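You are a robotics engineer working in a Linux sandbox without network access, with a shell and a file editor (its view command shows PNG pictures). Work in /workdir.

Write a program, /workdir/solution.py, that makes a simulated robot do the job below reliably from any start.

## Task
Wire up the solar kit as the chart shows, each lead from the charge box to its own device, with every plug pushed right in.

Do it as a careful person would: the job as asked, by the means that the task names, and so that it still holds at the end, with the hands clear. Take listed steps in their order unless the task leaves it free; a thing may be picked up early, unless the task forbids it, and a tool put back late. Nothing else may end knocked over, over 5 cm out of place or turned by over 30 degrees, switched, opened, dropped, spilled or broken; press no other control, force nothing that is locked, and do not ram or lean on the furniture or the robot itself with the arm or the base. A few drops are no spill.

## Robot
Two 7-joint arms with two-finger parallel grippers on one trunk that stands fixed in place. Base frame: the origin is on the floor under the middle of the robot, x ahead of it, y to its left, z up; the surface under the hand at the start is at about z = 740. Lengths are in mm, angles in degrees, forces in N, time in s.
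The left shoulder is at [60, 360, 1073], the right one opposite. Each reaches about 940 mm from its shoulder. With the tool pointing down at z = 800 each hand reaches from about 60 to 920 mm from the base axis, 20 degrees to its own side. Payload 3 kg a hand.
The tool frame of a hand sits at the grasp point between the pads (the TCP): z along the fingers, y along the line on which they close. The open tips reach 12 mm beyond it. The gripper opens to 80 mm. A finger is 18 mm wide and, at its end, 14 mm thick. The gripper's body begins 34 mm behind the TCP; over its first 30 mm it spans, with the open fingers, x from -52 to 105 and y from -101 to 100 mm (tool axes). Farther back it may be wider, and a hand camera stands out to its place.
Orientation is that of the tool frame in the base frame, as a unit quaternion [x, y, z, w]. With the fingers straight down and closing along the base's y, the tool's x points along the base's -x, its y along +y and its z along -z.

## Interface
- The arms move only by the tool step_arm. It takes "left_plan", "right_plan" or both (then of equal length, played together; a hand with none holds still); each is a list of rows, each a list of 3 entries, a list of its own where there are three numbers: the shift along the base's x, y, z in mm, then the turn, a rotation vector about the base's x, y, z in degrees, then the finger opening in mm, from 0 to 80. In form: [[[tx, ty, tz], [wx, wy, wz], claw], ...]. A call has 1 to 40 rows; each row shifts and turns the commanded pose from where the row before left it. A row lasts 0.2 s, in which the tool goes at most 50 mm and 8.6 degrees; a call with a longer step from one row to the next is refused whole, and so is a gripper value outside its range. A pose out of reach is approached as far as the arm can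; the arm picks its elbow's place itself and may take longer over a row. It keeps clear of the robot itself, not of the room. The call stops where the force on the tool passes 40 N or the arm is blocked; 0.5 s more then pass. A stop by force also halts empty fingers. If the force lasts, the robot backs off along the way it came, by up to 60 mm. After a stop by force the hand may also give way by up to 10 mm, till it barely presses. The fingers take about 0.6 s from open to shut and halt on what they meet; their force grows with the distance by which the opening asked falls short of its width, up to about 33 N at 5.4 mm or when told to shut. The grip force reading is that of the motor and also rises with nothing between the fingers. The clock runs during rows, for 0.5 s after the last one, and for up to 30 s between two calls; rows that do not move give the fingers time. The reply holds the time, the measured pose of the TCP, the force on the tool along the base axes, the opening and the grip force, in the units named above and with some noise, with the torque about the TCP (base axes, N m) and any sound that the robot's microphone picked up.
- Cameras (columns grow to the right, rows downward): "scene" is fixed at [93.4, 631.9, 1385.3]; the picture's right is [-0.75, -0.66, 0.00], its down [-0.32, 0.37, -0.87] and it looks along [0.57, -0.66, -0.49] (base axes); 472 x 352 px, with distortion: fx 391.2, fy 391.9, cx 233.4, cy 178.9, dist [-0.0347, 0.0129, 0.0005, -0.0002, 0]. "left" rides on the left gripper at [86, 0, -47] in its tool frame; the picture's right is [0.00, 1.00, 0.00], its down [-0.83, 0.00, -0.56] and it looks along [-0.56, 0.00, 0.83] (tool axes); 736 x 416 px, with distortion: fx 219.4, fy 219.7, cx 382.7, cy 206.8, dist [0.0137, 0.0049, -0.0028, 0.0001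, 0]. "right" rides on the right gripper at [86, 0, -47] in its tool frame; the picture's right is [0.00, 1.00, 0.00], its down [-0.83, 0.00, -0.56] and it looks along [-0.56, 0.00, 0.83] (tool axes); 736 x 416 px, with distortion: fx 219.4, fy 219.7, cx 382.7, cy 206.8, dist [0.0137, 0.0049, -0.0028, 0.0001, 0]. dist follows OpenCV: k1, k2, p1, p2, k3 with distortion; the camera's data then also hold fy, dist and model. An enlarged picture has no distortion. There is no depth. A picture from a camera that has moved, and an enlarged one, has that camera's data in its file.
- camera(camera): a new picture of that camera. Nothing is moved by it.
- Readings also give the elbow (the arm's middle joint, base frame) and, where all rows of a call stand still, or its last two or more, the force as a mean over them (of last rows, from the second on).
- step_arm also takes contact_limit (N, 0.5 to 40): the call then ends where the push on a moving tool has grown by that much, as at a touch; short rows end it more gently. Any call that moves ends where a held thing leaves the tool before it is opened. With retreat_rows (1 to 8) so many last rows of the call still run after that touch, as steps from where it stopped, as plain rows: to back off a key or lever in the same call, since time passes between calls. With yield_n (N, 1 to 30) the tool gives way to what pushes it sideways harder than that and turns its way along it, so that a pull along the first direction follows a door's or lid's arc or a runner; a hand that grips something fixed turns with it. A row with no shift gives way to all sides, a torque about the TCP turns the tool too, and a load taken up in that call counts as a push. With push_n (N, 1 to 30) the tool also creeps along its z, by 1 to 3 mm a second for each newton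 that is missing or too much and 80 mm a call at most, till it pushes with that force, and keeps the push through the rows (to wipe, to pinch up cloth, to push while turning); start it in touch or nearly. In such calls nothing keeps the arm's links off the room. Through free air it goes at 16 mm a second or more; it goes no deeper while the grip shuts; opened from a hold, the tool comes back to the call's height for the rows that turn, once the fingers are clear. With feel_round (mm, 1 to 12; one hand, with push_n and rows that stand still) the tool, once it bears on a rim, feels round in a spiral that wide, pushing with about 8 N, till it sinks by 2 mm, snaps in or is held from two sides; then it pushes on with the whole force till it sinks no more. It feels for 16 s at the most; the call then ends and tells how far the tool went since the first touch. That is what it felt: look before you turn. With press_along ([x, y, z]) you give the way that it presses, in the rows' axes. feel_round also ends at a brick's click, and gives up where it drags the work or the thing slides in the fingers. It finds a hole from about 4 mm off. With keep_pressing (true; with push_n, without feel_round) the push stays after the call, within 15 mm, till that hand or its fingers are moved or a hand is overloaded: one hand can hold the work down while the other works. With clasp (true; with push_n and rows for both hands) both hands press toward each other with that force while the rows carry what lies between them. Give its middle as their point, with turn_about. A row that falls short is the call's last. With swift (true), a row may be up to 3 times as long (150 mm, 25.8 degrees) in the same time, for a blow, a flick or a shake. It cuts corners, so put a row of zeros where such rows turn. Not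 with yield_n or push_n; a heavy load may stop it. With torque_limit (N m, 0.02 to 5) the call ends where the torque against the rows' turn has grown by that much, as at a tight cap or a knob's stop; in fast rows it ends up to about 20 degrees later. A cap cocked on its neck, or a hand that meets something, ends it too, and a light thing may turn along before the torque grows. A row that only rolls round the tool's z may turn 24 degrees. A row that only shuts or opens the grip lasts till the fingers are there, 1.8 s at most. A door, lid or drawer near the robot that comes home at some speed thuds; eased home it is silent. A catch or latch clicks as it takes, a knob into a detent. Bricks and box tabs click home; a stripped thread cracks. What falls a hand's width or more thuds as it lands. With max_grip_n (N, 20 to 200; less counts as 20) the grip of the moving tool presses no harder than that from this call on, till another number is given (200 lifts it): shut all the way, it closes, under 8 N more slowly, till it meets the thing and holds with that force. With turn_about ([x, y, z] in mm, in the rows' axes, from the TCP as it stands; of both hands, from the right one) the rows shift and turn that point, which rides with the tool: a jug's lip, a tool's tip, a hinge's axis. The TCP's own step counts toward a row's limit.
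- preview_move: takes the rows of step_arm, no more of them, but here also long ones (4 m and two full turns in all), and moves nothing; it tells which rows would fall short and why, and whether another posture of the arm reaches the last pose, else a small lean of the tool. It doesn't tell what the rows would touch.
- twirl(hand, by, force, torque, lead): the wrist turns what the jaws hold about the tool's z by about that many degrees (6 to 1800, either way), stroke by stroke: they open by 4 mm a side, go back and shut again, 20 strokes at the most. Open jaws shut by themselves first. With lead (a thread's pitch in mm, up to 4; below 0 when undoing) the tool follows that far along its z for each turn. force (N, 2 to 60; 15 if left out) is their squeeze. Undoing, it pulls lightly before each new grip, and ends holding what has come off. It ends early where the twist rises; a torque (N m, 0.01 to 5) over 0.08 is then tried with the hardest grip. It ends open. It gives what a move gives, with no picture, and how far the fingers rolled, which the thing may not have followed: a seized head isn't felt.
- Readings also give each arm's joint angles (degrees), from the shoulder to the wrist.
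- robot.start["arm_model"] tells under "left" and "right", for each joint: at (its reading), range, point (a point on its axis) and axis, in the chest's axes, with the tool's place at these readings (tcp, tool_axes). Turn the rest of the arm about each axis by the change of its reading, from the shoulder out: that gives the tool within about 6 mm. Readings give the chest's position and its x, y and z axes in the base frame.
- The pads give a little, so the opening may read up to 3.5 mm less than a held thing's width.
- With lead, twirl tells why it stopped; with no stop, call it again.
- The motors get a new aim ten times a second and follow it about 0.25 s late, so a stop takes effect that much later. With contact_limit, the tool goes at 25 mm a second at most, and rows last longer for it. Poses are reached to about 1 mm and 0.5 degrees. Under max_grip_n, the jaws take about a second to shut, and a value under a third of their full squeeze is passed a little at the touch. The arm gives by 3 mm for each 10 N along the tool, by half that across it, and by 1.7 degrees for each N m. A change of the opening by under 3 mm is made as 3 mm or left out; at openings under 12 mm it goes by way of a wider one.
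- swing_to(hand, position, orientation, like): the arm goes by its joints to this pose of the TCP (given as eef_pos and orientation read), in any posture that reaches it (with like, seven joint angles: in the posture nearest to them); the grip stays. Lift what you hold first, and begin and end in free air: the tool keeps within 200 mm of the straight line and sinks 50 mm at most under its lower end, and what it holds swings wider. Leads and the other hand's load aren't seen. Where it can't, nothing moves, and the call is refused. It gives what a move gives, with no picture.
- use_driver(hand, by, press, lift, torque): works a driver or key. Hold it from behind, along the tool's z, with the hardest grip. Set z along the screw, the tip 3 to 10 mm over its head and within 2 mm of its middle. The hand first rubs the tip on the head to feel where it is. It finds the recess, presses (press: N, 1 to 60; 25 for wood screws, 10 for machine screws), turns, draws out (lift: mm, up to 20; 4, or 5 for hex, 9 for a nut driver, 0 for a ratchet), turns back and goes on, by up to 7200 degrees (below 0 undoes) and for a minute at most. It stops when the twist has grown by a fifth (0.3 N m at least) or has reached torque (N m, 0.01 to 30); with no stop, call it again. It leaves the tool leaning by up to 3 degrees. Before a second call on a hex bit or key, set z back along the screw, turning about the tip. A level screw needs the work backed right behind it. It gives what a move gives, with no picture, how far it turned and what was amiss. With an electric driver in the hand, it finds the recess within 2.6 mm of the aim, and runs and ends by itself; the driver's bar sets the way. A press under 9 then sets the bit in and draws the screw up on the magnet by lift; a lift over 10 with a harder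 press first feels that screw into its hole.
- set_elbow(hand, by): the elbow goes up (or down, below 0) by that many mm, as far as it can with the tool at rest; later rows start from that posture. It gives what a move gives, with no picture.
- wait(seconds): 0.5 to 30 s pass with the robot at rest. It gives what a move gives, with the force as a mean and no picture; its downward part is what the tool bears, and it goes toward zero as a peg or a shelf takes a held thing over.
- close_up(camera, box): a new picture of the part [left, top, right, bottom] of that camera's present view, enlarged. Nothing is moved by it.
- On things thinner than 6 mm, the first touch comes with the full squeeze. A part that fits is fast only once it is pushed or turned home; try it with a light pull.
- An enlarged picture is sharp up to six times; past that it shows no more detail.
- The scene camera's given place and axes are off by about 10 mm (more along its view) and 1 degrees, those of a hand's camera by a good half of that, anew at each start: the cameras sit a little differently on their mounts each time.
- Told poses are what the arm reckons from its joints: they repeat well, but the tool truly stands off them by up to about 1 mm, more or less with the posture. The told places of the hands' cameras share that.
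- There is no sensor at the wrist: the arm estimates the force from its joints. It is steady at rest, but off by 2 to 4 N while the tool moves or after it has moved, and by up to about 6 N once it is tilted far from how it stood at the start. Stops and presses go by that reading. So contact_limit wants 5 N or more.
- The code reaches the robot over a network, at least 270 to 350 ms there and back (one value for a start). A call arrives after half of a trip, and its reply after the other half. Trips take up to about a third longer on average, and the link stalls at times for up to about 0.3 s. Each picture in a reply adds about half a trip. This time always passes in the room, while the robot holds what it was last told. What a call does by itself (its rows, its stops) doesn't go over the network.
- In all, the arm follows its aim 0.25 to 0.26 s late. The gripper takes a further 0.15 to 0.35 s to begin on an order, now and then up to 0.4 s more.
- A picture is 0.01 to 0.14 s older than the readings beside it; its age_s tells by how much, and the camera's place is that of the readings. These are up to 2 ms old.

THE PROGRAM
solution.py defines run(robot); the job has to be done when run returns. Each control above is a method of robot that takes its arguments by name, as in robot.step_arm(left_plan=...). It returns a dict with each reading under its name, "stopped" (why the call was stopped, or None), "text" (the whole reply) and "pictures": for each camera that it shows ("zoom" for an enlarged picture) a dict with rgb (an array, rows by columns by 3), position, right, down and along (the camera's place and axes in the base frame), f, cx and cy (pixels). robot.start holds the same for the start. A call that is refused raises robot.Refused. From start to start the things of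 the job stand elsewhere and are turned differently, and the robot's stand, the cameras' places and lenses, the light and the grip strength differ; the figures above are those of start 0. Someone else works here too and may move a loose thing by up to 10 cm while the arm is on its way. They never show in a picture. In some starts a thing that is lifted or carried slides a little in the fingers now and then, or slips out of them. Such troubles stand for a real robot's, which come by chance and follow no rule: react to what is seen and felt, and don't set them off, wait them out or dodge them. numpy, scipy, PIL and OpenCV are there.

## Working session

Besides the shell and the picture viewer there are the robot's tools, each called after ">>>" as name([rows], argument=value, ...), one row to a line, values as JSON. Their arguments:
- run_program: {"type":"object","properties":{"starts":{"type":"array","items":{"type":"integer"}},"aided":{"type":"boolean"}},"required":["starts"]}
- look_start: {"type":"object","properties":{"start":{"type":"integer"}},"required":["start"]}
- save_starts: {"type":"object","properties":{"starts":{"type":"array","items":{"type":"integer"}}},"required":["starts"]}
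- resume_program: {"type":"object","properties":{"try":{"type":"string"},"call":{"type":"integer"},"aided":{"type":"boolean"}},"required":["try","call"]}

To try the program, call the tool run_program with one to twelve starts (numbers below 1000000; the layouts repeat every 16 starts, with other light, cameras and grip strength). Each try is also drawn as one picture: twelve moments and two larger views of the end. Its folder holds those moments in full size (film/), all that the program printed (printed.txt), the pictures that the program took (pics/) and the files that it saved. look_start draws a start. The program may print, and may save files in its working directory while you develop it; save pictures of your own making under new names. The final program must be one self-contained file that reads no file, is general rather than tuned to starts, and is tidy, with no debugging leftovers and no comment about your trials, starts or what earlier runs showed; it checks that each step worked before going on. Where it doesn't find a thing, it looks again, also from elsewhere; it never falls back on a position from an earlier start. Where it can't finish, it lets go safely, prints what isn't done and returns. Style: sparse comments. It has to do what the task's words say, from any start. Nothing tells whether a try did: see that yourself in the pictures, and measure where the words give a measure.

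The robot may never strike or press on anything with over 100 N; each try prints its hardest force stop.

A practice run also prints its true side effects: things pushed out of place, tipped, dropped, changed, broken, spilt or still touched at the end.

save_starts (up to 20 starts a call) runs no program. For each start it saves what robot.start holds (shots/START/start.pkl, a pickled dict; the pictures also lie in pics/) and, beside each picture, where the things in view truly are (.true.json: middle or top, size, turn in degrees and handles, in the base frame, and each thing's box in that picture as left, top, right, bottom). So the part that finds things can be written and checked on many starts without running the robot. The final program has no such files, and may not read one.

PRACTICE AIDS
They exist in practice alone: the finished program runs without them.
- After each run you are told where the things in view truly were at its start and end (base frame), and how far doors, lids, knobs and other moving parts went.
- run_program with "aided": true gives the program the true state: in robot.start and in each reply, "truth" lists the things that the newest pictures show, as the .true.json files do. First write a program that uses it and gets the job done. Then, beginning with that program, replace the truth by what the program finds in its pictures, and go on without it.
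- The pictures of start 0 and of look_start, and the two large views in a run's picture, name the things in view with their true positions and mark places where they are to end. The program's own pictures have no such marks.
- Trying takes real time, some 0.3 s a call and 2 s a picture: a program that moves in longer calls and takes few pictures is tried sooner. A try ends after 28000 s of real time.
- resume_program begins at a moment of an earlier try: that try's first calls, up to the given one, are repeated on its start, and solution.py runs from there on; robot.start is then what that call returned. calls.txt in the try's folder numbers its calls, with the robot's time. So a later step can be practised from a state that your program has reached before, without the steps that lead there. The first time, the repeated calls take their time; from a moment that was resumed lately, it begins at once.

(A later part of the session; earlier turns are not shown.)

View /workdir/v/m.png

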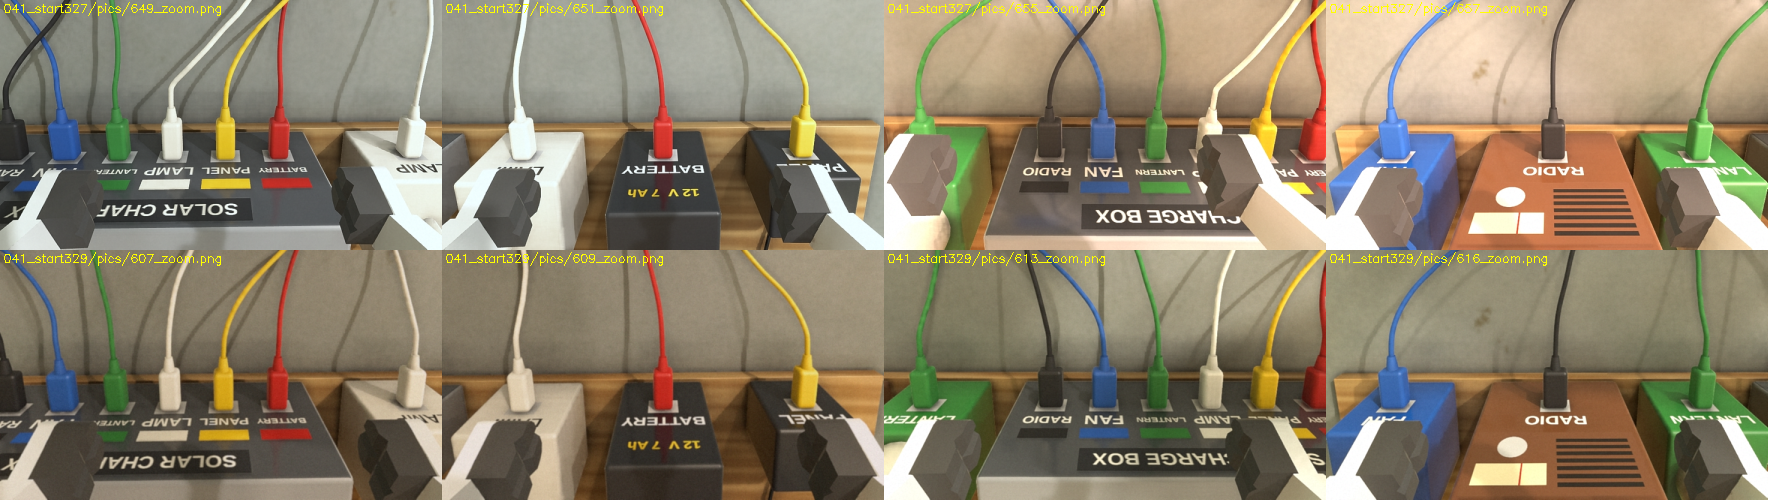

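```bash
cd /workdir; sed -n 1,480p solution.py
```

```text
"""Wires up the solar kit: each lead from its socket on the charge box to its own device."""
from collections import Counter
from dataclasses import dataclass, replace
from itertools import product

import cv2
import numpy as np
from scipy import ndimage
from scipy.optimize import least_squares
from scipy.spatial import cKDTree
from scipy.spatial.transform import Rotation

X, Y, Z = np.eye(3)
CHART = {"red": "battery", "yellow": "panel", "white": "lamp", "green": "lantern", "blue": "fan", "black": "radio"}
FACES = {"panel": (0.26, 0.27, 0.27), "lamp": (1.05, 1.04, 1.0), "lantern": (0.3, 0.62, 0.32),
         "fan": (0.24, 0.43, 0.78), "radio": (0.54, 0.37, 0.28)}
PAINT = {"red": (200, 35, 30), "yellow": (225, 185, 30), "white": (225, 225, 220),
         "green": (40, 135, 55), "blue": (35, 85, 185), "black": (35, 35, 38)}
BOX_SOCKETS = dict(zip(PAINT, (100, 60, 20, -20, -60, -100)))
HUES = {"red": (27, 16, 0.95), "yellow": (84, 13, 1.05), "green": (155, 30, 0.45), "blue": (-115, 35, 0.75)}
FLAT = ("blue", "black")
SOCKET_HEIGHT = 52.0
TABLE_DEPTH, TABLE_HALF_WIDTH = 500.0, 700.0
MOVES_PER_LEAD = 14


class Trouble(Exception):
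    pass


def turn(axis, degrees):
    return Rotation.from_rotvec(np.multiply(axis, degrees), degrees=True).as_matrix()


def rotvec(R):
    return Rotation.from_matrix(R).as_rotvec(degrees=True)


def wrap(angle):
    return (angle + 180.0) % 360.0 - 180.0


def ramp(value, zero, one):
    return np.clip((value - zero) / (one - zero), 0, 1)


def heading(yaw):
    return turn(Z, yaw) @ X


def tool(yaw, tilt, roll=0.0):
    """Fingers down, leaning by tilt towards the heading yaw, with the camera behind them."""
    return turn(Z, yaw) @ turn(X, roll) @ turn(Y, 180.0 - tilt)


class View:
    """An undistorted picture with the place of its camera."""

    def __init__(self, picture, mount_error):
        self.rgb = np.asarray(picture["rgb"], np.uint8)
        self.f = picture["f"]
        self.middle = np.array([picture["cx"], picture["cy"]])
        self.told_at = np.array(picture["position"], float)
        axes = np.stack([picture["right"], picture["down"], picture["along"]], 1)
        self.told_axes = Rotation.from_matrix(axes).as_matrix()
        self.correct(mount_error)

    def correct(self, mount_error):
        self.at = self.told_at + self.told_axes @ mount_error[:3]
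        self.axes = self.told_axes @ turn(mount_error[3:], 1)

    def project(self, points):
        q = (np.asarray(points) - self.at) @ self.axes
        return q[..., :2] / np.maximum(q[..., 2:], 1e-3) * self.f + self.middle

    def homography(self, origin, across, down):
        lens = np.array([[self.f, 0, self.middle[0]], [0, self.f, self.middle[1]], [0, 0, 1]])
        return lens @ self.axes.T @ np.stack([across, down, origin - self.at], 1)

    def warp(self, image, origin, across, down, shape, border=cv2.BORDER_CONSTANT):
        return cv2.warpPerspective(image, self.homography(origin, across, down), shape[::-1], borderMode=border,
                                   flags=cv2.INTER_LINEAR | cv2.WARP_INVERSE_MAP)

    def plane(self, *grid):
        """The picture laid onto a plane, and where on it the picture has data."""
        seen = self.warp(np.full(self.rgb.shape[:2], 255, np.uint8), *grid) == 255
        return self.warp(self.rgb, *grid, cv2.BORDER_REPLICATE).astype(np.float32), seen


class Arm:
    def __init__(self, robot, name, readings):
        self.robot, self.name, self.readings = robot, name, readings
        self.side = 1 if name == "left" else -1
        self.opening = float(np.clip(self.read("grip_width"), 0, 80))
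        self.shoulder = np.add(robot.start["chest position"], robot.start["arm_model"][name]["point"][0])
        self.kit, self.heard = None, ""
        self.mount_error = np.zeros(6)
        self.lens = robot.start["pictures"][name]
        self.mounts = []
        self.note_mount(View(self.lens, self.mount_error))

    def read(self, what):
        return np.array(self.readings[f"{self.name}_{what}"], float)

    @property
    def at(self):
        return self.read("eef_pos")

    @property
    def axes(self):
        return Rotation.from_quat(self.read("orientation")).as_matrix()

    def note_mount(self, view):
        self.mounts.append((self.axes.T @ (view.told_at - self.at), self.axes.T @ view.told_axes))
        self.mount_at = np.mean([m[0] for m in self.mounts], 0)
        self.mount_axes = Rotation.from_matrix([m[1] for m in self.mounts]).mean().as_matrix()

    def pose(self, at, yaw, tilt):
        """A pose of the tool, from the kit's frame to the base's."""
        return self.kit.base(at), tool(self.kit.yaw + yaw, tilt)

    def unwound(self, yaw):
        """The same heading, within the turn that the wrist can make."""
        return wrap(yaw + 50 * self.side) - 50 * self.side

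    @property
    def yaw(self):
        across = self.axes[:, 1]
        return self.unwound(np.degrees(np.arctan2(-across[0], across[1])) - self.kit.yaw)

    @property
    def tilt(self):
        return np.degrees(np.arcsin(-self.axes[2, 0]))

    @property
    def place(self):
        return self.kit.local(self.at)

    def strain(self, at, yaw, tilt=28):
        """A cost that rises as a place and heading in the kit's frame near the end of the arm's reach."""
        way = self.kit.base(at) - self.shoulder
        twist = (self.unwound(yaw) - np.degrees(np.arctan2(way[..., 1], way[..., 0]))) * self.side
        to_wrist = np.linalg.norm(way[..., :2], axis=-1) - 210 * np.sin(np.radians(tilt)) * np.cos(np.radians(twist))
        return 30 * (ramp(twist, 95, 135) ** 2 + ramp(twist, -150, -200) ** 2
                     + ramp(to_wrist, 760, 815) ** 2 + ramp(to_wrist - 2 * tilt, 270, 210) ** 2)

    def within_reach(self, at, R):
        """The pose, shifted level if the arm would be folded tight or at full stretch there."""
        way = at - R[:, 2] * 210 - self.shoulder
        level = np.linalg.norm(way[:2])
        least, most = (np.sqrt(max(radius ** 2 - way[2] ** 2, 0)) for radius in (335, 775))
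        return at + way * (1, 1, 0) * (np.clip(level, least, most) / level - 1), R

    def between(self, start, end, yaw, tilt):
        """The poses by which the hand passes between two places in the kit's frame as it takes on this yaw and tilt."""
        count = 3 if np.linalg.norm(end - start) > 300 else 1
        stations = np.linspace([*start, self.yaw, self.tilt], [*end, self.unwound(yaw), tilt], count + 2)[1:-1]
        return [self.within_reach(*self.pose(station[:3], *station[3:])) for station in stations]

    def rows(self, poses, step=40.0, spin=8.0):
        rows, p0, R0 = [], self.at, self.axes
        for p, R in poses:
            shift, twist = np.asarray(p) - p0, rotvec(R @ R0.T)
            n = int(max(np.linalg.norm(shift) / step, np.linalg.norm(twist) / spin)) + 1
            rows += [[(shift / n).tolist(), (twist / n).tolist(), self.opening]] * n
            p0, R0 = np.asarray(p), R
        return rows

    def still(self, n):
        return [[[0.0] * 3, [0.0] * 3, self.opening]] * n

    def note(self, reply):
        self.readings.update(reply)
        self.heard += " ".join(line for line in reply["text"].splitlines() if line.startswith("heard"))
        return reply

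    def play(self, rows, **options):
        """Runs the rows and returns why they were stopped, if they were."""
        for i in range(0, len(rows), 40):
            reply = self.note(self.robot.step_arm(**{f"{self.name}_plan": rows[i:i + 40]}, **options))
            if reply["stopped"]:
                return reply["stopped"]
        return None

    def go(self, *poses, step=40.0, spin=8.0, settle=0, **options):
        return self.play(self.rows(poses, step, spin) + self.still(settle), **options)

    def reaches(self, *poses):
        rows = self.rows(poses, step=400.0, spin=70.0)
        reply = self.robot.preview_move(**{f"{self.name}_plan": rows})
        return "fall short" not in reply["text"]

    def raise_elbow(self):
        aside = np.cross(Z, self.at - self.axes[:, 2] * 210 - self.shoulder)
        if abs((self.read("elbow") - self.shoulder) @ aside) > 110 * np.linalg.norm(aside):
            self.note(self.robot.set_elbow(hand=self.name, by=250))

    @property
    def contorted(self):
        return (abs(self.read("joint angles")[[0, 2, 4]]) > 105).any()

    def is_at(self, at, R):
        return np.linalg.norm(self.at - at) < 6 and np.linalg.norm(rotvec(R @ self.axes.T)) < 4

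    def rest(self):
        """Takes the hand out of the other arm's way, with the elbow up."""
        at, R = self.shoulder + (340, 190 * self.side, -20), tool(0, 0)
        self.go(self.within_reach((self.at + at) / 2, tool(self.yaw / 2 if self.kit else 0, 0)), (at, R))
        if self.contorted or not self.is_at(at, R):
            self.note(self.robot.swing_to(hand=self.name, position=at.tolist(), orientation=[0.0, 1.0, 0.0, 0.0],
                                          like=[0.0, -20.0, 0.0, 130.0, 0.0, 70.0, 0.0]))
        if not self.is_at(at, R):
            raise Trouble(f"the {self.name} arm is stuck")
        self.raise_elbow()

    def grip(self, opening, **options):
        self.opening = float(opening)
        self.play(self.still(2), **options)
        return float(self.read("grip_width"))

    def look(self, points):
        """An enlarged picture of the part of the view that holds these points."""
        axes = self.axes @ self.mount_axes
        q = (np.asarray(points) - self.at - self.axes @ self.mount_at) @ axes - self.mount_error[:3]
        q = q @ turn(self.mount_error[3:], 1)
        pixels = q[:, :2] / np.maximum(q[:, 2:], 1.0) * self.lens["f"] + [self.lens["cx"], self.lens["cy"]]
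        full = np.array(self.lens["rgb"].shape[1::-1])
        low, high = np.clip(pixels.min(0), 0, full), np.clip(pixels.max(0), 0, full)
        size = full * np.clip(((high - low) / full).max(), 1 / 6, 0.98)
        low = np.clip((low + high - size) / 2, 0, full - size)
        box = [int(v) for v in (*low, *(low + size))]
        view = View(self.robot.close_up(camera=self.name, box=box)["pictures"]["zoom"], self.mount_error)
        if len(self.mounts) < 30:
            self.note_mount(view)
        return view


def around(centre, half):
    return np.asarray(centre) + np.array([[a, b, c] for a in (-1, 1) for b in (-1, 1) for c in (-1, 1)]) * half


# ---- the sockets ----

def plate_pattern(flat, u, v, ground, plate=185.0):
    """A socket's light plate and dark hole, drawn over the coordinates u, v (mm from its middle)."""
    def inside(distance):
        return np.clip(0.5 - distance / 0.6, 0, 1)[..., None]

    hole = np.maximum(abs(u) - 7.0, abs(v) - 3.2) if flat else np.hypot(u, v) - 3.6
    image = ground + (plate - ground) * inside(np.maximum(abs(u) - 11, abs(v) - 8))
    return (image + (40.0 - image) * inside(hole)).astype(np.float32)


def box_pattern():
    """The front of the charge box at 1 mm a pixel: six sockets, each under the colour of its lead."""
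    v, u = np.mgrid[42:-17:-1, 122:-123:-1].astype(float)
    image = np.full(u.shape + (3,), 80.0)
    for colour, y in BOX_SOCKETS.items():
        image = plate_pattern(colour in FLAT, u - y, v, image)
        image[(abs(u - y) <= 16) & (abs(v - 33) <= 5)] = PAINT[colour]
    return cv2.GaussianBlur(image, (0, 0), 1.2)


def best_match(image, pattern):
    """Score and sub-pixel place (column, row) of the pattern's corner."""
    scores = cv2.matchTemplate(image, pattern, cv2.TM_CCOEFF_NORMED)
    _, score, _, (c, r) = cv2.minMaxLoc(scores)
    if not (0 < r < scores.shape[0] - 1 and 0 < c < scores.shape[1] - 1):
        return 0.0, np.array([c, r], float)
    fine = [(a - b) / min(2 * (a - 2 * m + b), -1e-9) for a, m, b in (scores[r, c - 1:c + 2], scores[r - 1:r + 2, c])]
    return score, np.array([c, r]) + fine


def find_box(view, guess, yaw, reach):
    """The middle of the box's row of sockets, sought within reach (ahead, aside, up) of a guess."""
    ahead, left = heading(yaw), heading(yaw + 90)
    pattern, best = box_pattern(), (0.0, None)
    shape = (pattern.shape[0] + 2 * reach[2], pattern.shape[1] + 2 * reach[1])
    for depth in np.arange(-reach[0], reach[0] + 1, 4.0):
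        corner = guess + ahead * depth + left * reach[1] + Z * reach[2]
        image, seen = view.plane(corner + left * 122 + Z * 42, -left, -Z, shape)
        image[~seen] = 80
        score, (c, r) = best_match(cv2.GaussianBlur(image, (0, 0), 1.0), pattern)
        if score > best[0]:
            best = score, corner - left * c - Z * r
    return best[1] if best[0] > 0.5 else None


def find_plate(view, guess, yaw, flat, reach=5.0, pale=False):
    """The middle of a socket on the upright plane through the guess."""
    left, cell = heading(yaw + 90), 0.2
    v, u = np.mgrid[50:-51:-1, 70:-71:-1] * cell
    pattern = plate_pattern(flat, u, v, np.full(u.shape + (1,), 205.0 if pale else 70.0))[..., 0]
    n = int(reach / cell)
    corner = guess + (left + Z) * n * cell
    image, seen = view.plane(corner + left * 14 + Z * 10, -left * cell, -Z * cell, (101 + 2 * n, 141 + 2 * n))
    score, (c, r) = best_match(cv2.GaussianBlur(image.min(2), (0, 0), 1.0), cv2.GaussianBlur(pattern, (0, 0), 1.5))
    if score < 0.75 or not seen[int(r):int(r) + 101, int(c):int(c) + 141].all():
        return None
    return corner - (left * c + Z * r) * cell


def box_sightings(view, middle, yaw):
    sightings = []
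    for colour, y in BOX_SOCKETS.items():
        place = find_plate(view, middle + heading(yaw + 90) * y, yaw, colour in FLAT)
        if place is not None:
            sightings.append((y, *view.project(place)))
    return np.array(sightings)


def adjust(seen, middle, yaw):
    """The camera's mounting error and the box's place that best explain all sightings."""
    def misfit(x):
        parts = [x[:3] / 30.0, x[3:6] / 2.0, x[9:] / 30.0]
        for view, sightings in seen:
            view.correct(x[:6])
            places = x[6:9] + sightings[:, :1] * heading(x[9] + 90)
            parts.append((view.project(places) - sightings[:, 1:]).ravel() * 250.0 / view.f)
        return np.concatenate(parts)

    fit = least_squares(misfit, np.r_[np.zeros(6), middle, yaw], loss="soft_l1", f_scale=0.5)
    return fit.x[:6], fit.x[6:9], fit.x[9], np.sqrt(np.mean(misfit(fit.x)[7:] ** 2))


class Kit:
    """The kit as one arm and its camera see it. Its frame: x into the sockets, y to the left, z up from the table."""

    def __init__(self, middle, yaw):
        self.middle, self.yaw = middle, yaw
        self.axes = turn(Z, yaw)
        self.origin = middle - Z * SOCKET_HEIGHT

    def base(self, points):
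        return self.origin + np.asarray(points, float) @ self.axes.T

    def local(self, points):
        return (np.asarray(points) - self.origin) @ self.axes


def facing(arm, target, R, distance):
    """The pose that shows the target clear of the fingers."""
    ray = R @ arm.mount_axes @ turn(X, 6) @ Z
    return target - ray * distance - R @ arm.mount_at, R


def calibrate(arm, middle):
    """Looks at the charge box from several sides to learn how the camera sits on the hand."""
    seen, yaw, error = [], 0.0, np.inf
    arm.opening = 80.0
    for distance, swing, tilt, roll in ((340, 0, 20, 0), (270, -35, 30, 0), (270, 35, 30, 0), (260, 0, 30, 30),
                                        (260, 0, 30, -30), (330, 0, 5, 0), (210, 0, 40, 0), (215, 0, 28, 0)):
        arm.go(facing(arm, middle, tool(yaw + swing * arm.side, tilt, roll), distance))
        view = arm.look(around(middle + Z * 12, (10, 140, 45)))
        found = find_box(view, middle, yaw, (28, 25, 25) if seen else (60, 60, 45))
        sightings = [] if found is None else box_sightings(view, found, yaw)
        if len(sightings) >= 3:
            seen.append((view, sightings))
            arm.mount_error, middle, yaw, error = adjust(seen, found, yaw)
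    if len(seen) < 5 or error > 1.0:
        raise Trouble(f"the {arm.name} camera could not measure the charge box")
    return Kit(middle, yaw)


def device_lead(view, kit, place):
    """The lead that the chart gives to the device round this socket, which is known by its face."""
    face = view.plane(place + kit.axes @ [0, 20, 50], -kit.axes[:, 1], -Z, (75, 41))[0] + 8
    plate = np.median(face[[44, 56], 12:29], (0, 1))
    paint = np.log(np.median(face[62:72, 12:29], (0, 1)) / plate)
    device = min(FACES, key=lambda name: np.linalg.norm(paint - np.log(FACES[name])) + 2 * np.std(paint - np.log(FACES[name])))
    lettering = np.log(face[3:13] / plate)
    if device == "panel" and np.mean(lettering[..., 1] - lettering[..., 2] > 0.45) > 0.08:
        device = "battery"
    return next(colour for colour in CHART if CHART[colour] == device)


def find_devices(arm, kit, distance):
    """The sockets of the devices on this arm's side of the charge box, by the colour of their lead."""
    sightings = {}
    for middle in arm.side * np.array([200, 310, 420]):
        arm.go(facing(arm, kit.base([0, middle, SOCKET_HEIGHT]), tool(kit.yaw, 26), distance))
        view = arm.look(kit.base(around((0, middle, 65), (5, 90, 45))))
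        for y in middle + arm.side * np.arange(-64, 65, 8):
            guess = kit.base([0, y, SOCKET_HEIGHT])
            for flat, pale in ((False, False), (True, False), (False, True)):
                place = find_plate(view, guess, kit.yaw, flat, pale=pale)
                colour = None if place is None else device_lead(view, kit, place)
                if colour and (colour in FLAT, CHART[colour] == "lamp") == (flat, pale):
                    sightings.setdefault(colour, []).append(kit.local(place))
    return {colour: np.median(places, 0) for colour, places in sightings.items() if np.ptp(places, axis=0).max() < 5}


# ---- the leads ----

LIKELY, SURE = 0.42, 0.56


def body_half(colour):
    return np.array([15.0, 9.0, 6.0] if colour in FLAT else [15.0, 7.0, 7.0])


class Plug:
    """A plug in the kit's frame: x, y, z of its body's middle, then yaw, pitch and roll. Its own x is its tip's way."""

    def __init__(self, colour, pose):
        self.colour, self.pose, self.half = colour, np.array(pose, float), body_half(colour)
        self.at, self.yaw = self.pose[:3], wrap(self.pose[3])
        self.axes = Rotation.from_euler("ZYX", self.pose[3:], degrees=True).as_matrix()
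        self.score, self.cord = 0.0, np.zeros((0, 3))
        trust = ramp(self.at[2] - self.half[2], 0.3, 1.0)
        self.raised, self.sag = trust * (self.at[2] - self.half[2]), trust * self.pose[4]

    def overlaps(self, other):
        ends = 16 * abs(self.axes[:, 0] @ other.axes[:, 0])
        return (abs((other.at - self.at) @ self.axes) < self.half + other.half + (ends, -2.5, -5)).all()

    def outline(self, eye, rays):
        """How much of each ray's pixel the body with its sleeve, and the metal tip, cover."""
        eye, rays = (eye - self.at) @ self.axes, rays @ self.axes
        j, k = [1, 2, 0], [2, 0, 1]
        a, b = rays[:, j], rays[:, k]
        length = np.hypot(a, b) + 1e-9
        a, b = a / length, b / length

        def cover(x, half, radius):
            o, h = eye - X * x, np.subtract(half, radius)
            gaps = abs(o[j] * b - o[k] * a) - h[j] * abs(b) - h[k] * abs(a)
            return 0.5 - 0.5 * np.tanh((gaps.max(1) - radius) / 1.0)

        tip = (5, 6, 2.3) if self.colour in FLAT else (5, 2.7, 2.7)
        body, tip = np.maximum(cover(0, self.half, 2.2), cover(-19, (6, 3.7, 3.7), 3.0)), cover(20, tip, 1.5)
        return (body * (1 - tip), tip) if eye[0] > 15 else (body, tip * (1 - body))

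    def points(self):
        body = np.mgrid[-1:1:7j, -1:1:3j, -1:1:3j].reshape(3, -1).T * self.half
        ends = [[x, y, z] for x in (-24, -20, 20, 24) for y in (-3.5, 3.5) for z in (-2, 3)]
        return self.at + np.vstack([body, ends]) @ self.axes.T


class Shot:
    """A view of the table in the kit's frame, with each pixel's likeness to the colours of the leads."""

    def __init__(self, view, kit):
        self.view, self.kit, self.eye = view, kit, kit.local(view.at)
        v, u = np.indices(view.rgb.shape[:2], np.float32)
        self.rays = np.dstack([u - view.middle[0], v - view.middle[1], u * 0 + view.f]) @ (view.axes.T @ kit.axes)
        x, y = (self.eye[i] + self.rays[..., i] * self.eye[2] / np.maximum(-self.rays[..., 2], 1e-3) for i in (0, 1))
        self.within_edges = (x > 4 - TABLE_DEPTH) & (abs(y) < TABLE_HALF_WIDTH - 4)
        self.on_table = self.within_edges & (x < -17)
        level = np.log(cv2.GaussianBlur(view.rgb.astype(np.float32), (0, 0), 0.6) + 8)
        table = self.table_level(level)
        unshaded = cv2.blur(cv2.morphologyEx(table, cv2.MORPH_CLOSE, np.ones((21, 21))), (5, 5))
        self.masks = self.colours(*(level - cv2.resize(t, level.shape[1::-1]) for t in (table, unshaded)))
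        self.tones = np.dstack([level.mean(2), self.masks["black"]]).astype(np.float32)

    def table_level(self, level):
        """The bare table's colour at each pixel, shadows included."""
        small, bare = level[2::4, 2::4], self.on_table[2::4, 2::4]
        table = np.median(small[bare], 0)
        for size, spread in ((15, 9.0), (9, 0.3)):
            off = small - table
            bare = bare & (np.ptp(off, axis=2) < 0.22) & (abs(off.mean(2)) < spread)
            nearest = ndimage.distance_transform_edt(~bare, return_distances=False, return_indices=True)
            table = cv2.medianBlur(((small[tuple(nearest)] - 2) * 70 + 0.5).astype(np.uint8), size) / 70 + 2
        return cv2.blur(table.astype(np.float32), (3, 3))

    def colours(self, off, off_unshaded):
        light, a, b = off.mean(2), off[..., 0] - off[..., 1], (off[..., 0] + off[..., 1]) / 2 - off[..., 2]
        hue, strength = np.degrees(np.arctan2(b, a)), np.hypot(a, b)
        grey = ramp(strength, 0.3, 0.15)
        masks = {"white": ramp(light, 0.05, 0.45) * grey,
                 "black": ramp(off_unshaded.mean(2), -0.1, -0.65) * grey * self.on_table}
        for colour, (middle, width, full) in HUES.items():
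            masks[colour] = ramp(strength, 0.15 * full, full) * ramp(abs(wrap(hue - middle)), width + 8, width)
        return {colour: mask * self.within_edges for colour, mask in masks.items()}

    def tones_at(self, points):
        """The lightness and the blackness of the picture at rows of points."""
        q = (points - np.float32(self.eye)) @ np.float32(self.kit.axes.T @ self.view.axes)
        pixels = q[..., :2] / q[..., 2:] * np.float32(self.view.f) + np.float32(self.view.middle)
```

```bash
cd /workdir && sed -n 481,960p solution.py
```

```text
        return np.moveaxis(cv2.remap(self.tones, pixels, None, cv2.INTER_LINEAR, borderMode=cv2.BORDER_REPLICATE), 2, 0)

    def window(self, plug):
        corners = self.view.project(self.kit.base(around(plug.at, (32, 32, 10))))
        low, high = np.maximum(corners.min(0), 0).astype(int), np.maximum(corners.max(0), 0).astype(int)
        return np.s_[low[1]:high[1], low[0]:high[0]]

    def without(self, plugs, colour):
        mask = self.masks[colour].copy()
        for plug in plugs:
            window = self.window(plug)
            covered = np.max(plug.outline(self.eye, self.rays[window].reshape(-1, 3)), 0)
            mask[window] *= covered.reshape(mask[window].shape) < 0.02
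        return mask


def fit_plug(plug, shots, known=()):
    """The pose near this one whose outline best matches the colour in all shots."""
    data = []
    for shot in shots:
        window = shot.window(plug)
        rays = shot.rays[window].reshape(-1, 3)
        nearest = (plug.at - shot.eye) @ rays.T / (rays ** 2).sum(1)
        passing = (shot.eye + rays * nearest[:, None] - plug.at) @ plug.axes
        near = np.flatnonzero((abs(passing[:, 0]) < 28) & (np.hypot(passing[:, 1], passing[:, 2]) < 16))
        near = np.random.default_rng(0).permutation(near)[:900]
        masks = {colour: mask[window].ravel()[near] for colour, mask in shot.masks.items()}
        own = masks.pop(plug.colour)
        foreign = np.max([ramp(m, 0.75, 1.0) if colour == "black" else m for colour, m in masks.items()], 0)
        free = 1 - np.max([p.outline(shot.eye, rays[near])[0] for p in known] + [0 * own], 0)
        data.append((shot.eye, rays[near], own * free, 1 - foreign, free))

    def compare(trial):
        parts = []
        for eye, rays, own, clear, free in data:
            body, tip = trial.outline(eye, rays)
            parts.append([body * free, tip, own, clear])
        return np.hstack(parts)

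    def misfit(pose):
        trial = Plug(plug.colour, pose)
        body, tip, own, weight = compare(trial)
        expected = body + 0.4 * (plug.colour == "white") * tip
        sunk = max(abs(trial.axes[2]) @ (trial.half - 2.2) + 2.2 - pose[2], 0)
        return np.r_[(pose - plug.pose) / (6, 6, 5, 30, 10, 5), 5 * sunk, (expected - own) * weight]

    fit = least_squares(misfit, plug.pose, method="lm", x_scale=(1, 1, 1, 4, 4, 6), ftol=2e-3, max_nfev=70)
    found = Plug(plug.colour, fit.x)
    body, tip, own, weight = compare(found)
    inside, outside = body * weight, (1 - body + (8 if plug.colour in FLAT else 0) * tip) * weight
    found.score = inside @ own / (max(inside.sum(), 0.85 * body.sum()) + 20) - outside @ own / (outside.sum() + 20)
    return found


def edge_probes(on_edge, gap):
    """Pairs of short lines on a flat plug, lighter one first; what their step in tone counts, and what its mere size."""
    width, top, tip_width, tip_top = (5.5, 8.5, 2.3, 6) if on_edge else (8.5, 5.5, 6, 2.3)
    pairs = [((21, 0, tip_top), (10, 0, top), Y * (tip_width - 1.5), 1, 0),
             ((25 - gap, 0, tip_top), (25 + gap, 0, tip_top), Y * (tip_width - 1.5), 0.25, 0.25)]
    for s in (1, -1):
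        pairs += [((s * (14.5 + gap), 0, top), (s * (14.5 - gap), 0, top), Y * (width - 2), 0, 0.5),
                  ((0, s * (width + gap), top), (0, s * (width - gap), top), X * 12, 0, 1),
                  ((21, s * (tip_width - gap), tip_top), (21, s * (tip_width + gap), tip_top), X * 2.5, 0.35, 0.15),
                  ((-23, s * 7, 0), (-23, 0, 0), X * 3, 0.5, 0)]
    lines = [np.add(middle, np.linspace(-1, 1, 5)[:, None] * pair[2]) for pair in pairs for middle in pair[:2]]
    face = [(x, y * (width - 3), top) for x in (-11, -5.5, 0, 5.5, 11) for y in (-1, 0, 1)]
    return np.float32(np.vstack([face, *lines])), np.array([pair[3:] for pair in pairs])


def edge_scores(poses, on_edge, gap, shots):
    """How well each pose puts an evenly dark top face within the edges that the shots show."""
    probes, weights = edge_probes(on_edge, gap)
    axes = np.float32(Rotation.from_euler("ZYX", poses[:, 3:], degrees=True).as_matrix())
    points, total = probes @ axes.transpose(0, 2, 1) + np.float32(poses[:, None, :3]), 0
    for shot in shots:
        light, black = shot.tones_at(points)
        face, pairs = light[:, :15], light[:, 15:].reshape(len(poses), -1, 2, 5)
        steps = np.tanh((pairs[:, :, 0] - pairs[:, :, 1]) / 0.12).mean(2)
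        uneven = np.tanh(abs(face - face.mean(1, keepdims=True)) / 0.1).mean(1)
        total += steps @ weights[:, 0] + abs(steps) @ weights[:, 1] + 2 * (ramp(black[:, :15], 0, 0.7).mean(1) - uneven)
    sunk = (9 if on_edge else 6) + np.radians(abs(poses[:, 4:])) @ (13, 5) - poses[:, 2]
    return total / len(shots) / 8.5 - 0.13 - 0.02 * np.maximum(sunk, 0) - ((poses[:, 4:] / (120, 150)) ** 2).sum(1)


def fit_by_edges(guess, on_edge, shots, known):
    """Glints and shadows blur a black plug's colour, so it is sought by its edges, in a swarm of poses that narrows."""
    chance = np.random.default_rng(0)
    poses = [*guess.at[:2], 10 + 3 * on_edge, 0, 0, 0] + chance.uniform(-1, 1, (20000, 6)) * (16, 16, 5, 180, 8, 0)
    for gap, keep, spread in ((2.2, 150, 1.5), (1.6, 60, 1.0), (1.3, 20, 0.7), (1.3, 10, 0.4), (1.3, 1, 0.0)):
        scores = edge_scores(poses, on_edge, gap, shots)
        scores -= sum((abs((poses[:, :3] - plug.at) @ plug.axes) < (26, 11, 9)).all(1) for plug in known)
        poses = np.repeat(poses[np.argsort(-scores)[:keep]], 2000 // keep, 0)
        poses += chance.normal(0, spread, poses.shape) * (1, 1, 1, 4, 4, 6)
    found = Plug(guess.colour, poses[0])
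    found.score = scores.max()
    return found


class Scene:
    """The loose plugs and the cords on the table, from shots taken from several places."""
    CELL = 2.0
    LOW, HIGH = np.arange(2.0, 18, 3), np.arange(21.0, 58, 4)

    def __init__(self, shots, middle, half, loose):
        self.shots, self.middle, self.half = shots, middle, half
        self.corner = middle - 1.35 * half
        self.shape = tuple(int(size / self.CELL) for size in np.minimum(middle + 1.35 * half, (-10, np.inf)) - self.corner)
        self.plugs, self.cords = [], {}
        for colour in PAINT:
            hull = self.hull([shot.masks[colour] for shot in shots], self.LOW)
            plugs = self.find_plugs(colour, hull, loose[colour])
            likeness, height = self.cord_map(colour, plugs)
            for plug in plugs:
                plug.cord = self.follow_cord(plug, likeness, height)[0]
            self.plugs += plugs
            self.cords[colour] = self.ridge(likeness, height, 0.7 if colour == "black" else 0.35)

    def grid(self, kit, z):
        return kit.base([*self.corner, z]), kit.axes[:, 1] * self.CELL, kit.axes[:, 0] * self.CELL

    def hull(self, masks, heights):
        """How far all shots agree on the colour, for each place at each height."""
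        return np.min([[shot.view.warp(mask, *self.grid(shot.kit, z), self.shape) for z in heights]
                       for shot, mask in zip(self.shots, masks)], 0)

    def find_plugs(self, colour, hull, count):
        yaws = np.arange(0, 180, 15.0)
        u, v = np.mgrid[-21:22:3, -12:13:3].reshape(2, -1)
        width = body_half(colour)[1]
        solid = (abs(u) < 15) & (abs(v) < width)
        empty = (abs(u) > 15) & (abs(v) > 4) | (abs(v) > width)
        weights = solid / solid.sum() - 0.7 * empty / empty.sum()
        offsets = np.stack([turn(Z, yaw)[:2, :2] @ [u, v] for yaw in yaws], 1) / self.CELL
        guesses = []
        for z, layer in zip(self.LOW[2::2], hull[2::2]):
            thick = cv2.blur(layer, (5, 5))
            for cell in np.argwhere(thick > 0.45)[:1000 * count]:
                scores = ndimage.map_coordinates(layer, offsets + cell[:, None, None], order=1) @ weights
                guesses.append((scores.max() - z / 100, [*(self.corner + cell * self.CELL), z, yaws[scores.argmax()], 0, 0]))
        tried, fits, plugs = [], [], []
        for _, pose in sorted(guesses, reverse=True):
            if sum(plug.score > SURE for plug in plugs) == count or len(tried) > count + 1:
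                break
            if not any((abs((pose[:3] - p.at) @ p.axes)[:2] < (20, 11)).all() for p in tried + fits):
                tried.append(Plug(colour, pose))
                fits.append(self.either_way(tried[-1], plugs, hull[:3].max(0)))
                plugs = self.distinct(fits)[:count]
        return plugs

    def distinct(self, fits):
        plugs = []
        for fit in sorted(fits, key=lambda plug: -plug.score):
            if fit.score > LIKELY and not any(plug.overlaps(fit) for plug in self.plugs + plugs):
                plugs.append(fit)
        return plugs

    def either_way(self, guess, known, likeness):
        """The better of two fits: flat or on edge for a black plug, else the way round that has its cord behind it."""
        if guess.colour == "black":
            sure = [plug for plug in known if plug.score > SURE]
            return max((fit_by_edges(guess, on_edge, self.shots, sure) for on_edge in (False, True)), key=lambda p: p.score)
        ahead = fit_plug(guess, self.shots, known)
        back = fit_plug(Plug(guess.colour, [*ahead.at, ahead.yaw + 180, 0, 0]), self.shots, known)
        merits = [plug.score + 0.2 * self.follow_cord(plug, likeness, likeness, 10)[1] for plug in (ahead, back)]
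        return ahead if merits[0] > merits[1] else back

    def cord_map(self, colour, plugs):
        """Seen from above: how like this cord each place is, and at what height."""
        masks = [shot.without(plugs, colour) for shot in self.shots]
        low = self.hull(masks, self.LOW)
        lying = cv2.dilate(low[0], np.ones((3, 3)))
        for shot, mask in zip(self.shots, masks):
            onto_picture = shot.view.homography(*self.grid(shot.kit, self.LOW[0]))
            mask *= cv2.warpPerspective(lying, onto_picture, mask.shape[::-1]) < 0.35
        hull = np.vstack([low, self.hull(masks, self.HIGH)])
        level = np.argmax([cv2.GaussianBlur(layer ** 2, (0, 0), 1.5) for layer in hull], 0)
        return np.take_along_axis(hull, level[None], 0)[0], np.r_[self.LOW, self.HIGH][level]

    def ridge(self, likeness, height, least):
        found = (likeness > least) & (likeness > 0.8 * cv2.dilate(likeness, np.ones((3, 3))))
        found &= likeness - cv2.morphologyEx(likeness, cv2.MORPH_OPEN, np.ones((7, 7))) > 0.3
        points = np.c_[self.corner + np.argwhere(found) * self.CELL, np.where(height > 6, height, 2)[found]]
        return points[(points[:, 0] < -18) & (points[:, 0] < -0.6 * points[:, 2])]

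    def follow_cord(self, plug, likeness, height, steps=50):
        """Points 5 mm apart along the cord from the plug's sleeve on, and how plain it was to see."""
        point, yaw, path, total = (plug.at - plug.axes[:, 0] * 25)[:2], plug.yaw + 180, [], 0.0
        bends = np.arange(-36, 37, 4.0)
        while len(path) < steps:
            ways = np.stack([np.cos(np.radians(yaw + bends)), np.sin(np.radians(yaw + bends))])
            cells = ((point - self.corner)[:, None, None] + ways[..., None] * np.arange(3, 22, 2.0)) / self.CELL
            scores = ndimage.map_coordinates(likeness, cells, order=1).mean(1) - abs(bends) / 400
            best = scores.argmax()
            if scores[best] < 0.12 and len(path) > 3:
                break
            point, yaw, total = point + ways[:, best] * 5, yaw + bends[best], total + scores[best]
            path.append([*point, np.median(ndimage.map_coordinates(height, cells[:, best, :3], order=0))])
        return np.array(path), total / steps


# ---- ways to get at a plug ----

FINGER = 14.5
HAND_PARTS = [((0, 0, -72), (18, 101, 38)), ((-35, 0, -62), (17, 45, 17)), ((69, 0, -72), (19, 30, 25)),
              ((77, 0, -82), (28, 30, 20)), ((0, 0, -190), (50, 50, 80))]
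HAND_CORNERS = np.vstack([around(*part) for part in HAND_PARTS])


def tip_drop(tilt):
    """How far the fingers reach below the TCP."""
    return 12 * np.cos(np.radians(tilt)) + 9 * abs(np.sin(np.radians(tilt)))


def hand_reach(yaw, tilt):
    """How far the hand stands out from the TCP towards the devices."""
    return (HAND_CORNERS @ tool(yaw, tilt)[0]).max()


def hand_gaps(q):
    return np.min([(abs(q - centre) - half).max(-1) for centre, half in HAND_PARTS], 0)


def distances(points, others):
    return cKDTree(others).query(points)[0] if len(others) else np.full(np.shape(points)[:-1], np.inf)


@dataclass(eq=False)
class Socket:
    """The radio is the tallest thing in the row: the hand must lean back further and hold the plug shorter there."""
    colour: str
    owner: str
    at: np.ndarray
    filled: bool = False

    def __post_init__(self):
        self.tilt, self.set_back = (31.0, 11.0) if self.owner == "radio" else (28.0, 8.0)
        self.plug = Plug(self.colour, [*(self.at - X * 15.5), 0, 0, 0])

    def shows_empty(self, view, kit):
        return find_plate(view, kit.base(self.at), kit.yaw, self.colour in FLAT, pale=self.owner == "lamp") is not None

    def bars(self, plug):
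        """Whether a plug seated here would keep the hand from that loose one."""
        nearest = -hand_reach(plug.yaw, 28) - 4
        poses = [([min(plug.at[0], nearest), plug.at[1], 16], tool(plug.yaw, 28))]
        if plug.at[0] > nearest:
            poses.append((plug.at - heading(plug.yaw) * 10 + (16, 0, 15), tool(0, 30)))
        return any(hand_gaps((self.plug.points() - at) @ R).min() < 7 for at, R in poses)


@dataclass(eq=False)
class Move:
    """A way to get at a plug: where the hand goes down, in the kit's frame, and what it does from there."""
    kind: str
    plug: Plug
    at: np.ndarray
    yaw: float
    tilt: float
    opening: float
    cost: float
    widths: tuple = (0.0, 0.0)
    behind: float = 0.0
    twist: float = 0.0
    arm: Arm = None
    socket: Socket = None
    lane: np.ndarray = None
    guarded: bool = False

    def wall_gap(self):
        return -self.at[0] - hand_reach(self.yaw, self.tilt)


class Surroundings:
    """Everything on the table but one plug and the first stretch of its cord."""

    def __init__(self, scene, plug, sockets):
        self.scene, self.plug = scene, plug
        self.fast_ends = [s.at for s in sockets if s.filled and s.colour == plug.colour]
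        self.others = [p for p in scene.plugs if p is not plug]
        seated = [socket.plug for socket in sockets if socket.filled]
        other_end = [p.cord[:5] for p in self.others if p.colour == plug.colour]
        self.solid = np.vstack([p.points() for p in self.others + seated] + other_end + [np.zeros((0, 3))])
        own = np.vstack([plug.at - plug.axes[:, 0] * 25, plug.cord[:32]])
        self.cords = np.vstack([points[distances(points[:, :2], own[:, :2]) > 5] if colour == plug.colour else points
                                for colour, points in scene.cords.items()])
        for other in scene.plugs:
            q = (self.cords - other.at) @ other.axes
            glint = (abs(q - (21, 0, 0)) < (7, other.half[1] - 1, 7)).all(1)
            self.cords = self.cords[~glint & ~(abs(q + (0, 0, 4)) < other.half + (1, 0.5, 0)).all(1)]
        drawn_out = Plug(plug.colour, [-122, *plug.pose[1:]])
        self.open_ground = -158 if any(s.filled and s.bars(drawn_out) for s in sockets) else -122

    def hindrance(self, move):
        """A cost for all that the hand would meet or pinch on its way down."""
        R, cost = tool(move.yaw, move.tilt), 0.0
        for points, size, many, weights in ((self.solid, 1.5, 2, (14, 14)), (self.cords, 2.5, 10, (8, 0.6))):
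            points = points[(abs(points - move.at) < 135).all(1)]
            q = (points - move.at - np.array([0, 8, 16, 30, 45])[:, None, None] * Z) @ R
            flare = 0.6 * np.clip(-4 - q[..., 2], 0, 24)
            fingers = np.max([abs(q[..., 0]) - 9, abs(q[..., 1]) - move.opening / 2 - FINGER - flare, q[..., 2] - 12], 0)
            for gaps, weight in zip((fingers, hand_gaps(q)), weights):
                cost += weight * np.tanh(ramp(gaps.min(0), size, size - 3).sum() / many)
        return cost

    def crossed(self, start, end):
        """Whether a cord lies across this stretch of the plug's length."""
        q = (self.cords - self.plug.at) @ self.plug.axes
        return np.sum((q[:, 0] > start) & (q[:, 0] < end) & (abs(q[:, 1]) < 14) & (q[:, 2] > 3)) > 4

    def in_lane(self):
        """The plugs that lie where this one has to be drawn out, and whether cords lie there."""
        x, y, _ = self.plug.at - heading(self.plug.yaw) * 8
        cords = (abs(self.cords[:, 1] - y) < 25) & (self.cords[:, 0] > self.open_ground - 26) & (self.cords[:, 0] < x - 8)
        return [p for p in self.others if abs(p.at[1] - y) < 48 and self.open_ground - 26 < p.at[0] < x], cords.sum() > 10

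    def takes(self, socket):
        """The grip that plugs in: by the rear of the body, with the hand leaning back from the socket."""
        plug, width = self.plug, 2 * self.plug.half[1]
        widest = 2 * np.hypot(*plug.half[1:]) - 1.8 if plug.raised > 1 else width
        tilt, set_back = min(socket.tilt - plug.sag, 35), np.interp(plug.sag, (-8, -2), (13, socket.set_back))
        at = plug.at - heading(plug.yaw) * set_back
        at[2] = tip_drop(tilt) + 1.2 + max(plug.raised + 8 * np.sin(np.radians(plug.sag)), 0)
        askew = 2 * ramp(plug.sag, -6, -14) + 6 * (ramp(plug.sag, 18, 28) + ramp(plug.raised, 7, 14))
        for slack, cost in ((9, 0.0), (5, 0.6)):
            yield Move("plug in", plug, at, plug.yaw, tilt, widest + slack, cost + askew,
                       (10.2, widest + 1), set_back, socket=socket)

    def holds(self):
        """Grips that will do to lay the plug elsewhere: by its body, sleeve or tip, or by its cord."""
        plug, width = self.plug, 2 * self.plug.half[1]
        spots = []
        for along, size, cost in ((0, width, 0.0), (-8, width, 0.1), (8, width, 0.3), (-27.5, 9, 0.8), (27.5, 12, 2.0)):
            point = plug.at + plug.axes[:, 0] * along
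            for floor, high in ((max(point[2] - 5, 2.6), 0.0), (max(point[2] - 3, 5.5), 0.5)):
                spots += [(point, plug.yaw, floor, size + slack, -along, cost + high + tight)
                          for slack, tight in ((10, 0.0), (5, 0.7))]
        for i in range(1, min(len(plug.cord) - 1, 20), 2):
            way = plug.cord[i - 1] - plug.cord[i + 1]
            floor = max(plug.cord[i, 2] - 8, 1.0)
            spots.append((plug.cord[i], np.degrees(np.arctan2(way[1], way[0])), floor, 14, 30 + 5 * i, 2.5 + 0.25 * i))
        for point, yaw, floor, opening, behind, cost in spots:
            for tilt, twist in ((0, 0), (0, 180)) + ((20, 0), (20, 180), (20, 20), (20, -20)) * int(point[0] > -115):
                at = np.array([*point[:2], floor + tip_drop(tilt)]) - heading(yaw + twist) * tilt / 8
                skewed = twist % 180 != 0
                yield Move("lay aside", plug, at, yaw + twist, tilt, opening + 7 * skewed,
                           cost + tilt / 40 + 0.3 * (twist == 180) + skewed, (0.8, width + 5), behind, twist)

    def rakes(self):
        """Shut fingers go down behind a plug that lies too near the devices for a grip, and draw it out."""
        plug, points = self.plug, self.plug.points()
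        for along, cost in ((-8, 0.0), (0, 0.3), (-16, 0.3), (10, 1.0)):
            point = plug.at + plug.axes[:, 0] * along
            far_side = points[abs(points[:, 1] - point[1]) < FINGER + 2, 0].max()
            for tilt in (18, 30, 35):
                heel = np.array([9, 0, 12]) @ tool(0, tilt)[0]
                wanted = far_side - heel + 6 * np.tan(np.radians(tilt)) + 2.5
                at = np.array([min(wanted, -hand_reach(0, tilt) - 3), point[1], max(point[2] + 0.5, 6.5) + tip_drop(tilt)])
                short = wanted - at[0]
                yield Move("draw out", plug, at, 0.0, tilt, 0.0, 1.0 + cost + tilt / 60 + 0.03 * short ** 2)

    def resting_places(self, move, next_arm):
        """Poses (x, y, yaw) on open ground from which the next arm can take the plug, the best first."""
        plug = self.plug
        low = np.maximum(self.scene.middle - 0.9 * self.scene.half, (55 - TABLE_DEPTH, 65 - TABLE_HALF_WIDTH))
        high = np.minimum(self.scene.middle + 0.9 * self.scene.half, (-145, TABLE_HALF_WIDTH - 65))
        x, y, yaw = np.mgrid[high[0]:low[0]:-12, low[1]:high[1]:12, -120:121:15].reshape(3, -1)
        places, ways = np.c_[x, y], np.c_[np.cos(np.radians(yaw)), np.sin(np.radians(yaw))]
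        cost = sum(weight * ramp(distances(places + ways * along, points[:, :2]), clear, 5) ** 1.5
                   for along, points, clear, weight in ((-4, self.solid, 46, 30), (-4, self.cords, 38, 10),
                                                        (-55, self.solid, 28, 4), (-105, self.solid, 45, 4),
                                                        (-35, self.cords[self.cords[:, 2] > 25], 110, 8)))
        cord = plug.cord[:40]
        anchor = cord[-1, :2] + (cord[-1, :2] - cord[-4, :2]) / 3 * (40 - len(cord))
        pull = places - ways * 80 - anchor
        stretch = np.linalg.norm(pull, axis=1) - 145
        before, after = (np.degrees(np.arctan2(way[..., 1], way[..., 0])) for way in (plug.at[:2] - anchor, pull))
        bend = plug.yaw + wrap(before - plug.yaw) + wrap(after - before) - yaw
        cost += 3 * ramp(stretch, 0, -120) + 3 * ramp(stretch, 60, 260) + (bend / 110) ** 2
        trail = anchor + pull * np.linspace(0, 1, 12)[:, None, None]
        for other in self.others:
            cost += 1.5 * ramp(np.linalg.norm(trail - other.at[:2], axis=2).min(0), 45, 15)
        for end in self.fast_ends:
            cost += 20 * ramp(np.linalg.norm(places - ways * 80 - end[:2], axis=1), 380, 480)
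        way_there = np.linalg.norm(places - plug.at[:2], axis=1)
        cost += way_there / 150 + 3 * ramp(way_there + abs(wrap(yaw - plug.yaw)), 50, 20)
        hands, arm = places - ways * move.behind, move.arm
        cost += 10 * ramp(x - 80 * ways[:, 0], 40 - TABLE_DEPTH, -TABLE_DEPTH)
        cost += arm.strain(np.c_[hands, 0 * x], yaw + move.twist, move.tilt)
        cost += 20 * (abs(arm.unwound(yaw + move.twist) - arm.unwound(move.yaw) - yaw + plug.yaw) > 180)
        cost += 6 * ramp(y * next_arm.side, -120, -520)
        cost += np.max([next_arm.strain(np.c_[places, 0 * x], yaw + spring_back)
                        for spring_back in (0.3 * bend + 12 * next_arm.side, np.clip(bend, -35, 35))], 0)
        return np.c_[x, y, yaw][np.argsort(cost)]


# ---- the handling ----

TURNING_LINE = -145.0
TOUCH = 8.0
HOIST_HEIGHT = 615.0


def route(arm, at, yaw, tilt, height):
    """Poses that lead to the given height before a place. All turning is done well away from the devices."""
    here, tilt = arm.place, min(tilt, 18)
    start = np.array([min(here[0], TURNING_LINE), here[1], here[2]])
    end = np.array([min(at[0], TURNING_LINE), at[1], height])
    return [(arm.kit.base(start), arm.axes), *arm.between(start, end, yaw, tilt), arm.pose(end, yaw, tilt)]


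def way_to(move):
    arm = move.arm
    stand_off = X * max(15 - move.wall_gap(), 0)
    poses = [arm.pose(move.at + lift, move.yaw, move.tilt) for lift in (Z * 62 - stand_off, Z * 24 - stand_off, Z * 18, 0)]
    return route(arm, move.at, move.yaw, move.tilt, 115) + poses


def reach(arm, *poses, **options):
    if arm.go(*poses, **options) or not arm.is_at(*poses[-1]):
        raise Trouble(f"the {arm.name} hand was held up on its way")


def go_down(move, may_stop_short):
    arm, poses = move.arm, way_to(move)
    arm.opening = float(move.opening)
    reach(arm, *poses[:-4], settle=1)
    reach(arm, *poses[-4:-2], step=22, spin=4, settle=2)
    arm.go(*poses[-2:], step=3.5, contact_limit=TOUCH)
    if np.linalg.norm(arm.at - poses[-1][0]) > may_stop_short:
        raise Trouble("something lies under the fingers")


def check_grip(move):
    if not move.widths[0] <= move.arm.read("grip_width") <= move.widths[1]:
        raise Trouble(f"the {move.plug.colour} plug is not in the fingers as it should be")


def convey(move, *poses, step=16, spin=6):
    """While other leads are fast a cord can snag, so the hand then goes slowly and stops at a pull."""
    guard = {"contact_limit": TOUCH + 4} if move.guarded else {}
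    reach(move.arm, *poses, step=step, spin=spin, **guard)
    check_grip(move)


def pick_up(move, near, height):
    """Grips the plug, slides it out from under any cord and lifts it. Returns its tip in the tool's frame."""
    arm, plug = move.arm, move.plug
    go_down(move, 3.0 if move.socket else 5.5)
    if not move.widths[0] <= arm.grip(0) <= move.widths[1]:
        arm.grip(move.opening)
        raise Trouble(f"the fingers did not get the {plug.colour} plug as they should")
    tip = plug.at + heading(plug.yaw) * 25
    tip[2] = plug.half[2] + plug.raised - 25 * np.sin(np.radians(plug.sag))
    tip = (tip - (arm.place + move.at) / 2) @ tool(move.yaw, move.tilt) * (1, 0, 1)
    stations = [arm.place + Z * 3]
    if near.crossed(-min(move.behind, 30), 27):
        stations.append(stations[0] - heading(plug.yaw) * 45 + Z * 3)
    elif move.behind < 0 and near.crossed(-20, -move.behind):
        stations.append(stations[0] + heading(plug.yaw) * 45 + Z * 3)
    stations.append(np.append((stations[-1] - heading(plug.yaw) * 15 * bool(move.socket))[:2], height))
    for station in stations:
        station[0] = min(station[0], max(stations[0][0], TURNING_LINE))
    convey(move, *(arm.pose(p, move.yaw, move.tilt) for p in stations))
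    return tip


def clear_hand(arm):
    """Sets down whatever is still held, opens, and lifts the hand away from the table and the devices."""
    if arm.kit is None:
        return
    if arm.opening == 0 and arm.read("grip_width") > 0.8:
        x, y, z = arm.place
        low = arm.kit.local(arm.within_reach(arm.kit.base([min(x, -110), y, tip_drop(arm.tilt) + 4]), arm.axes)[0])
        arm.go((arm.kit.base([*low[:2], z]), arm.axes), step=5, contact_limit=TOUCH + 4)
        arm.go((arm.kit.base([*arm.place[:2], low[2]]), arm.axes), step=5, contact_limit=TOUCH)
        arm.grip(arm.read("grip_width") + 10)
    if arm.place[2] < 150:
        x, y, z = arm.kit.local(arm.at - arm.axes[:, 2] * 20 * (arm.axes[0, 2] > 0))
        stations = [x, y, z], [x - 3, y, max(z + 15, 75)], [min(x, TURNING_LINE), y, 170]
        arm.go(*((arm.kit.base(p), arm.axes) for p in stations), step=24)
```

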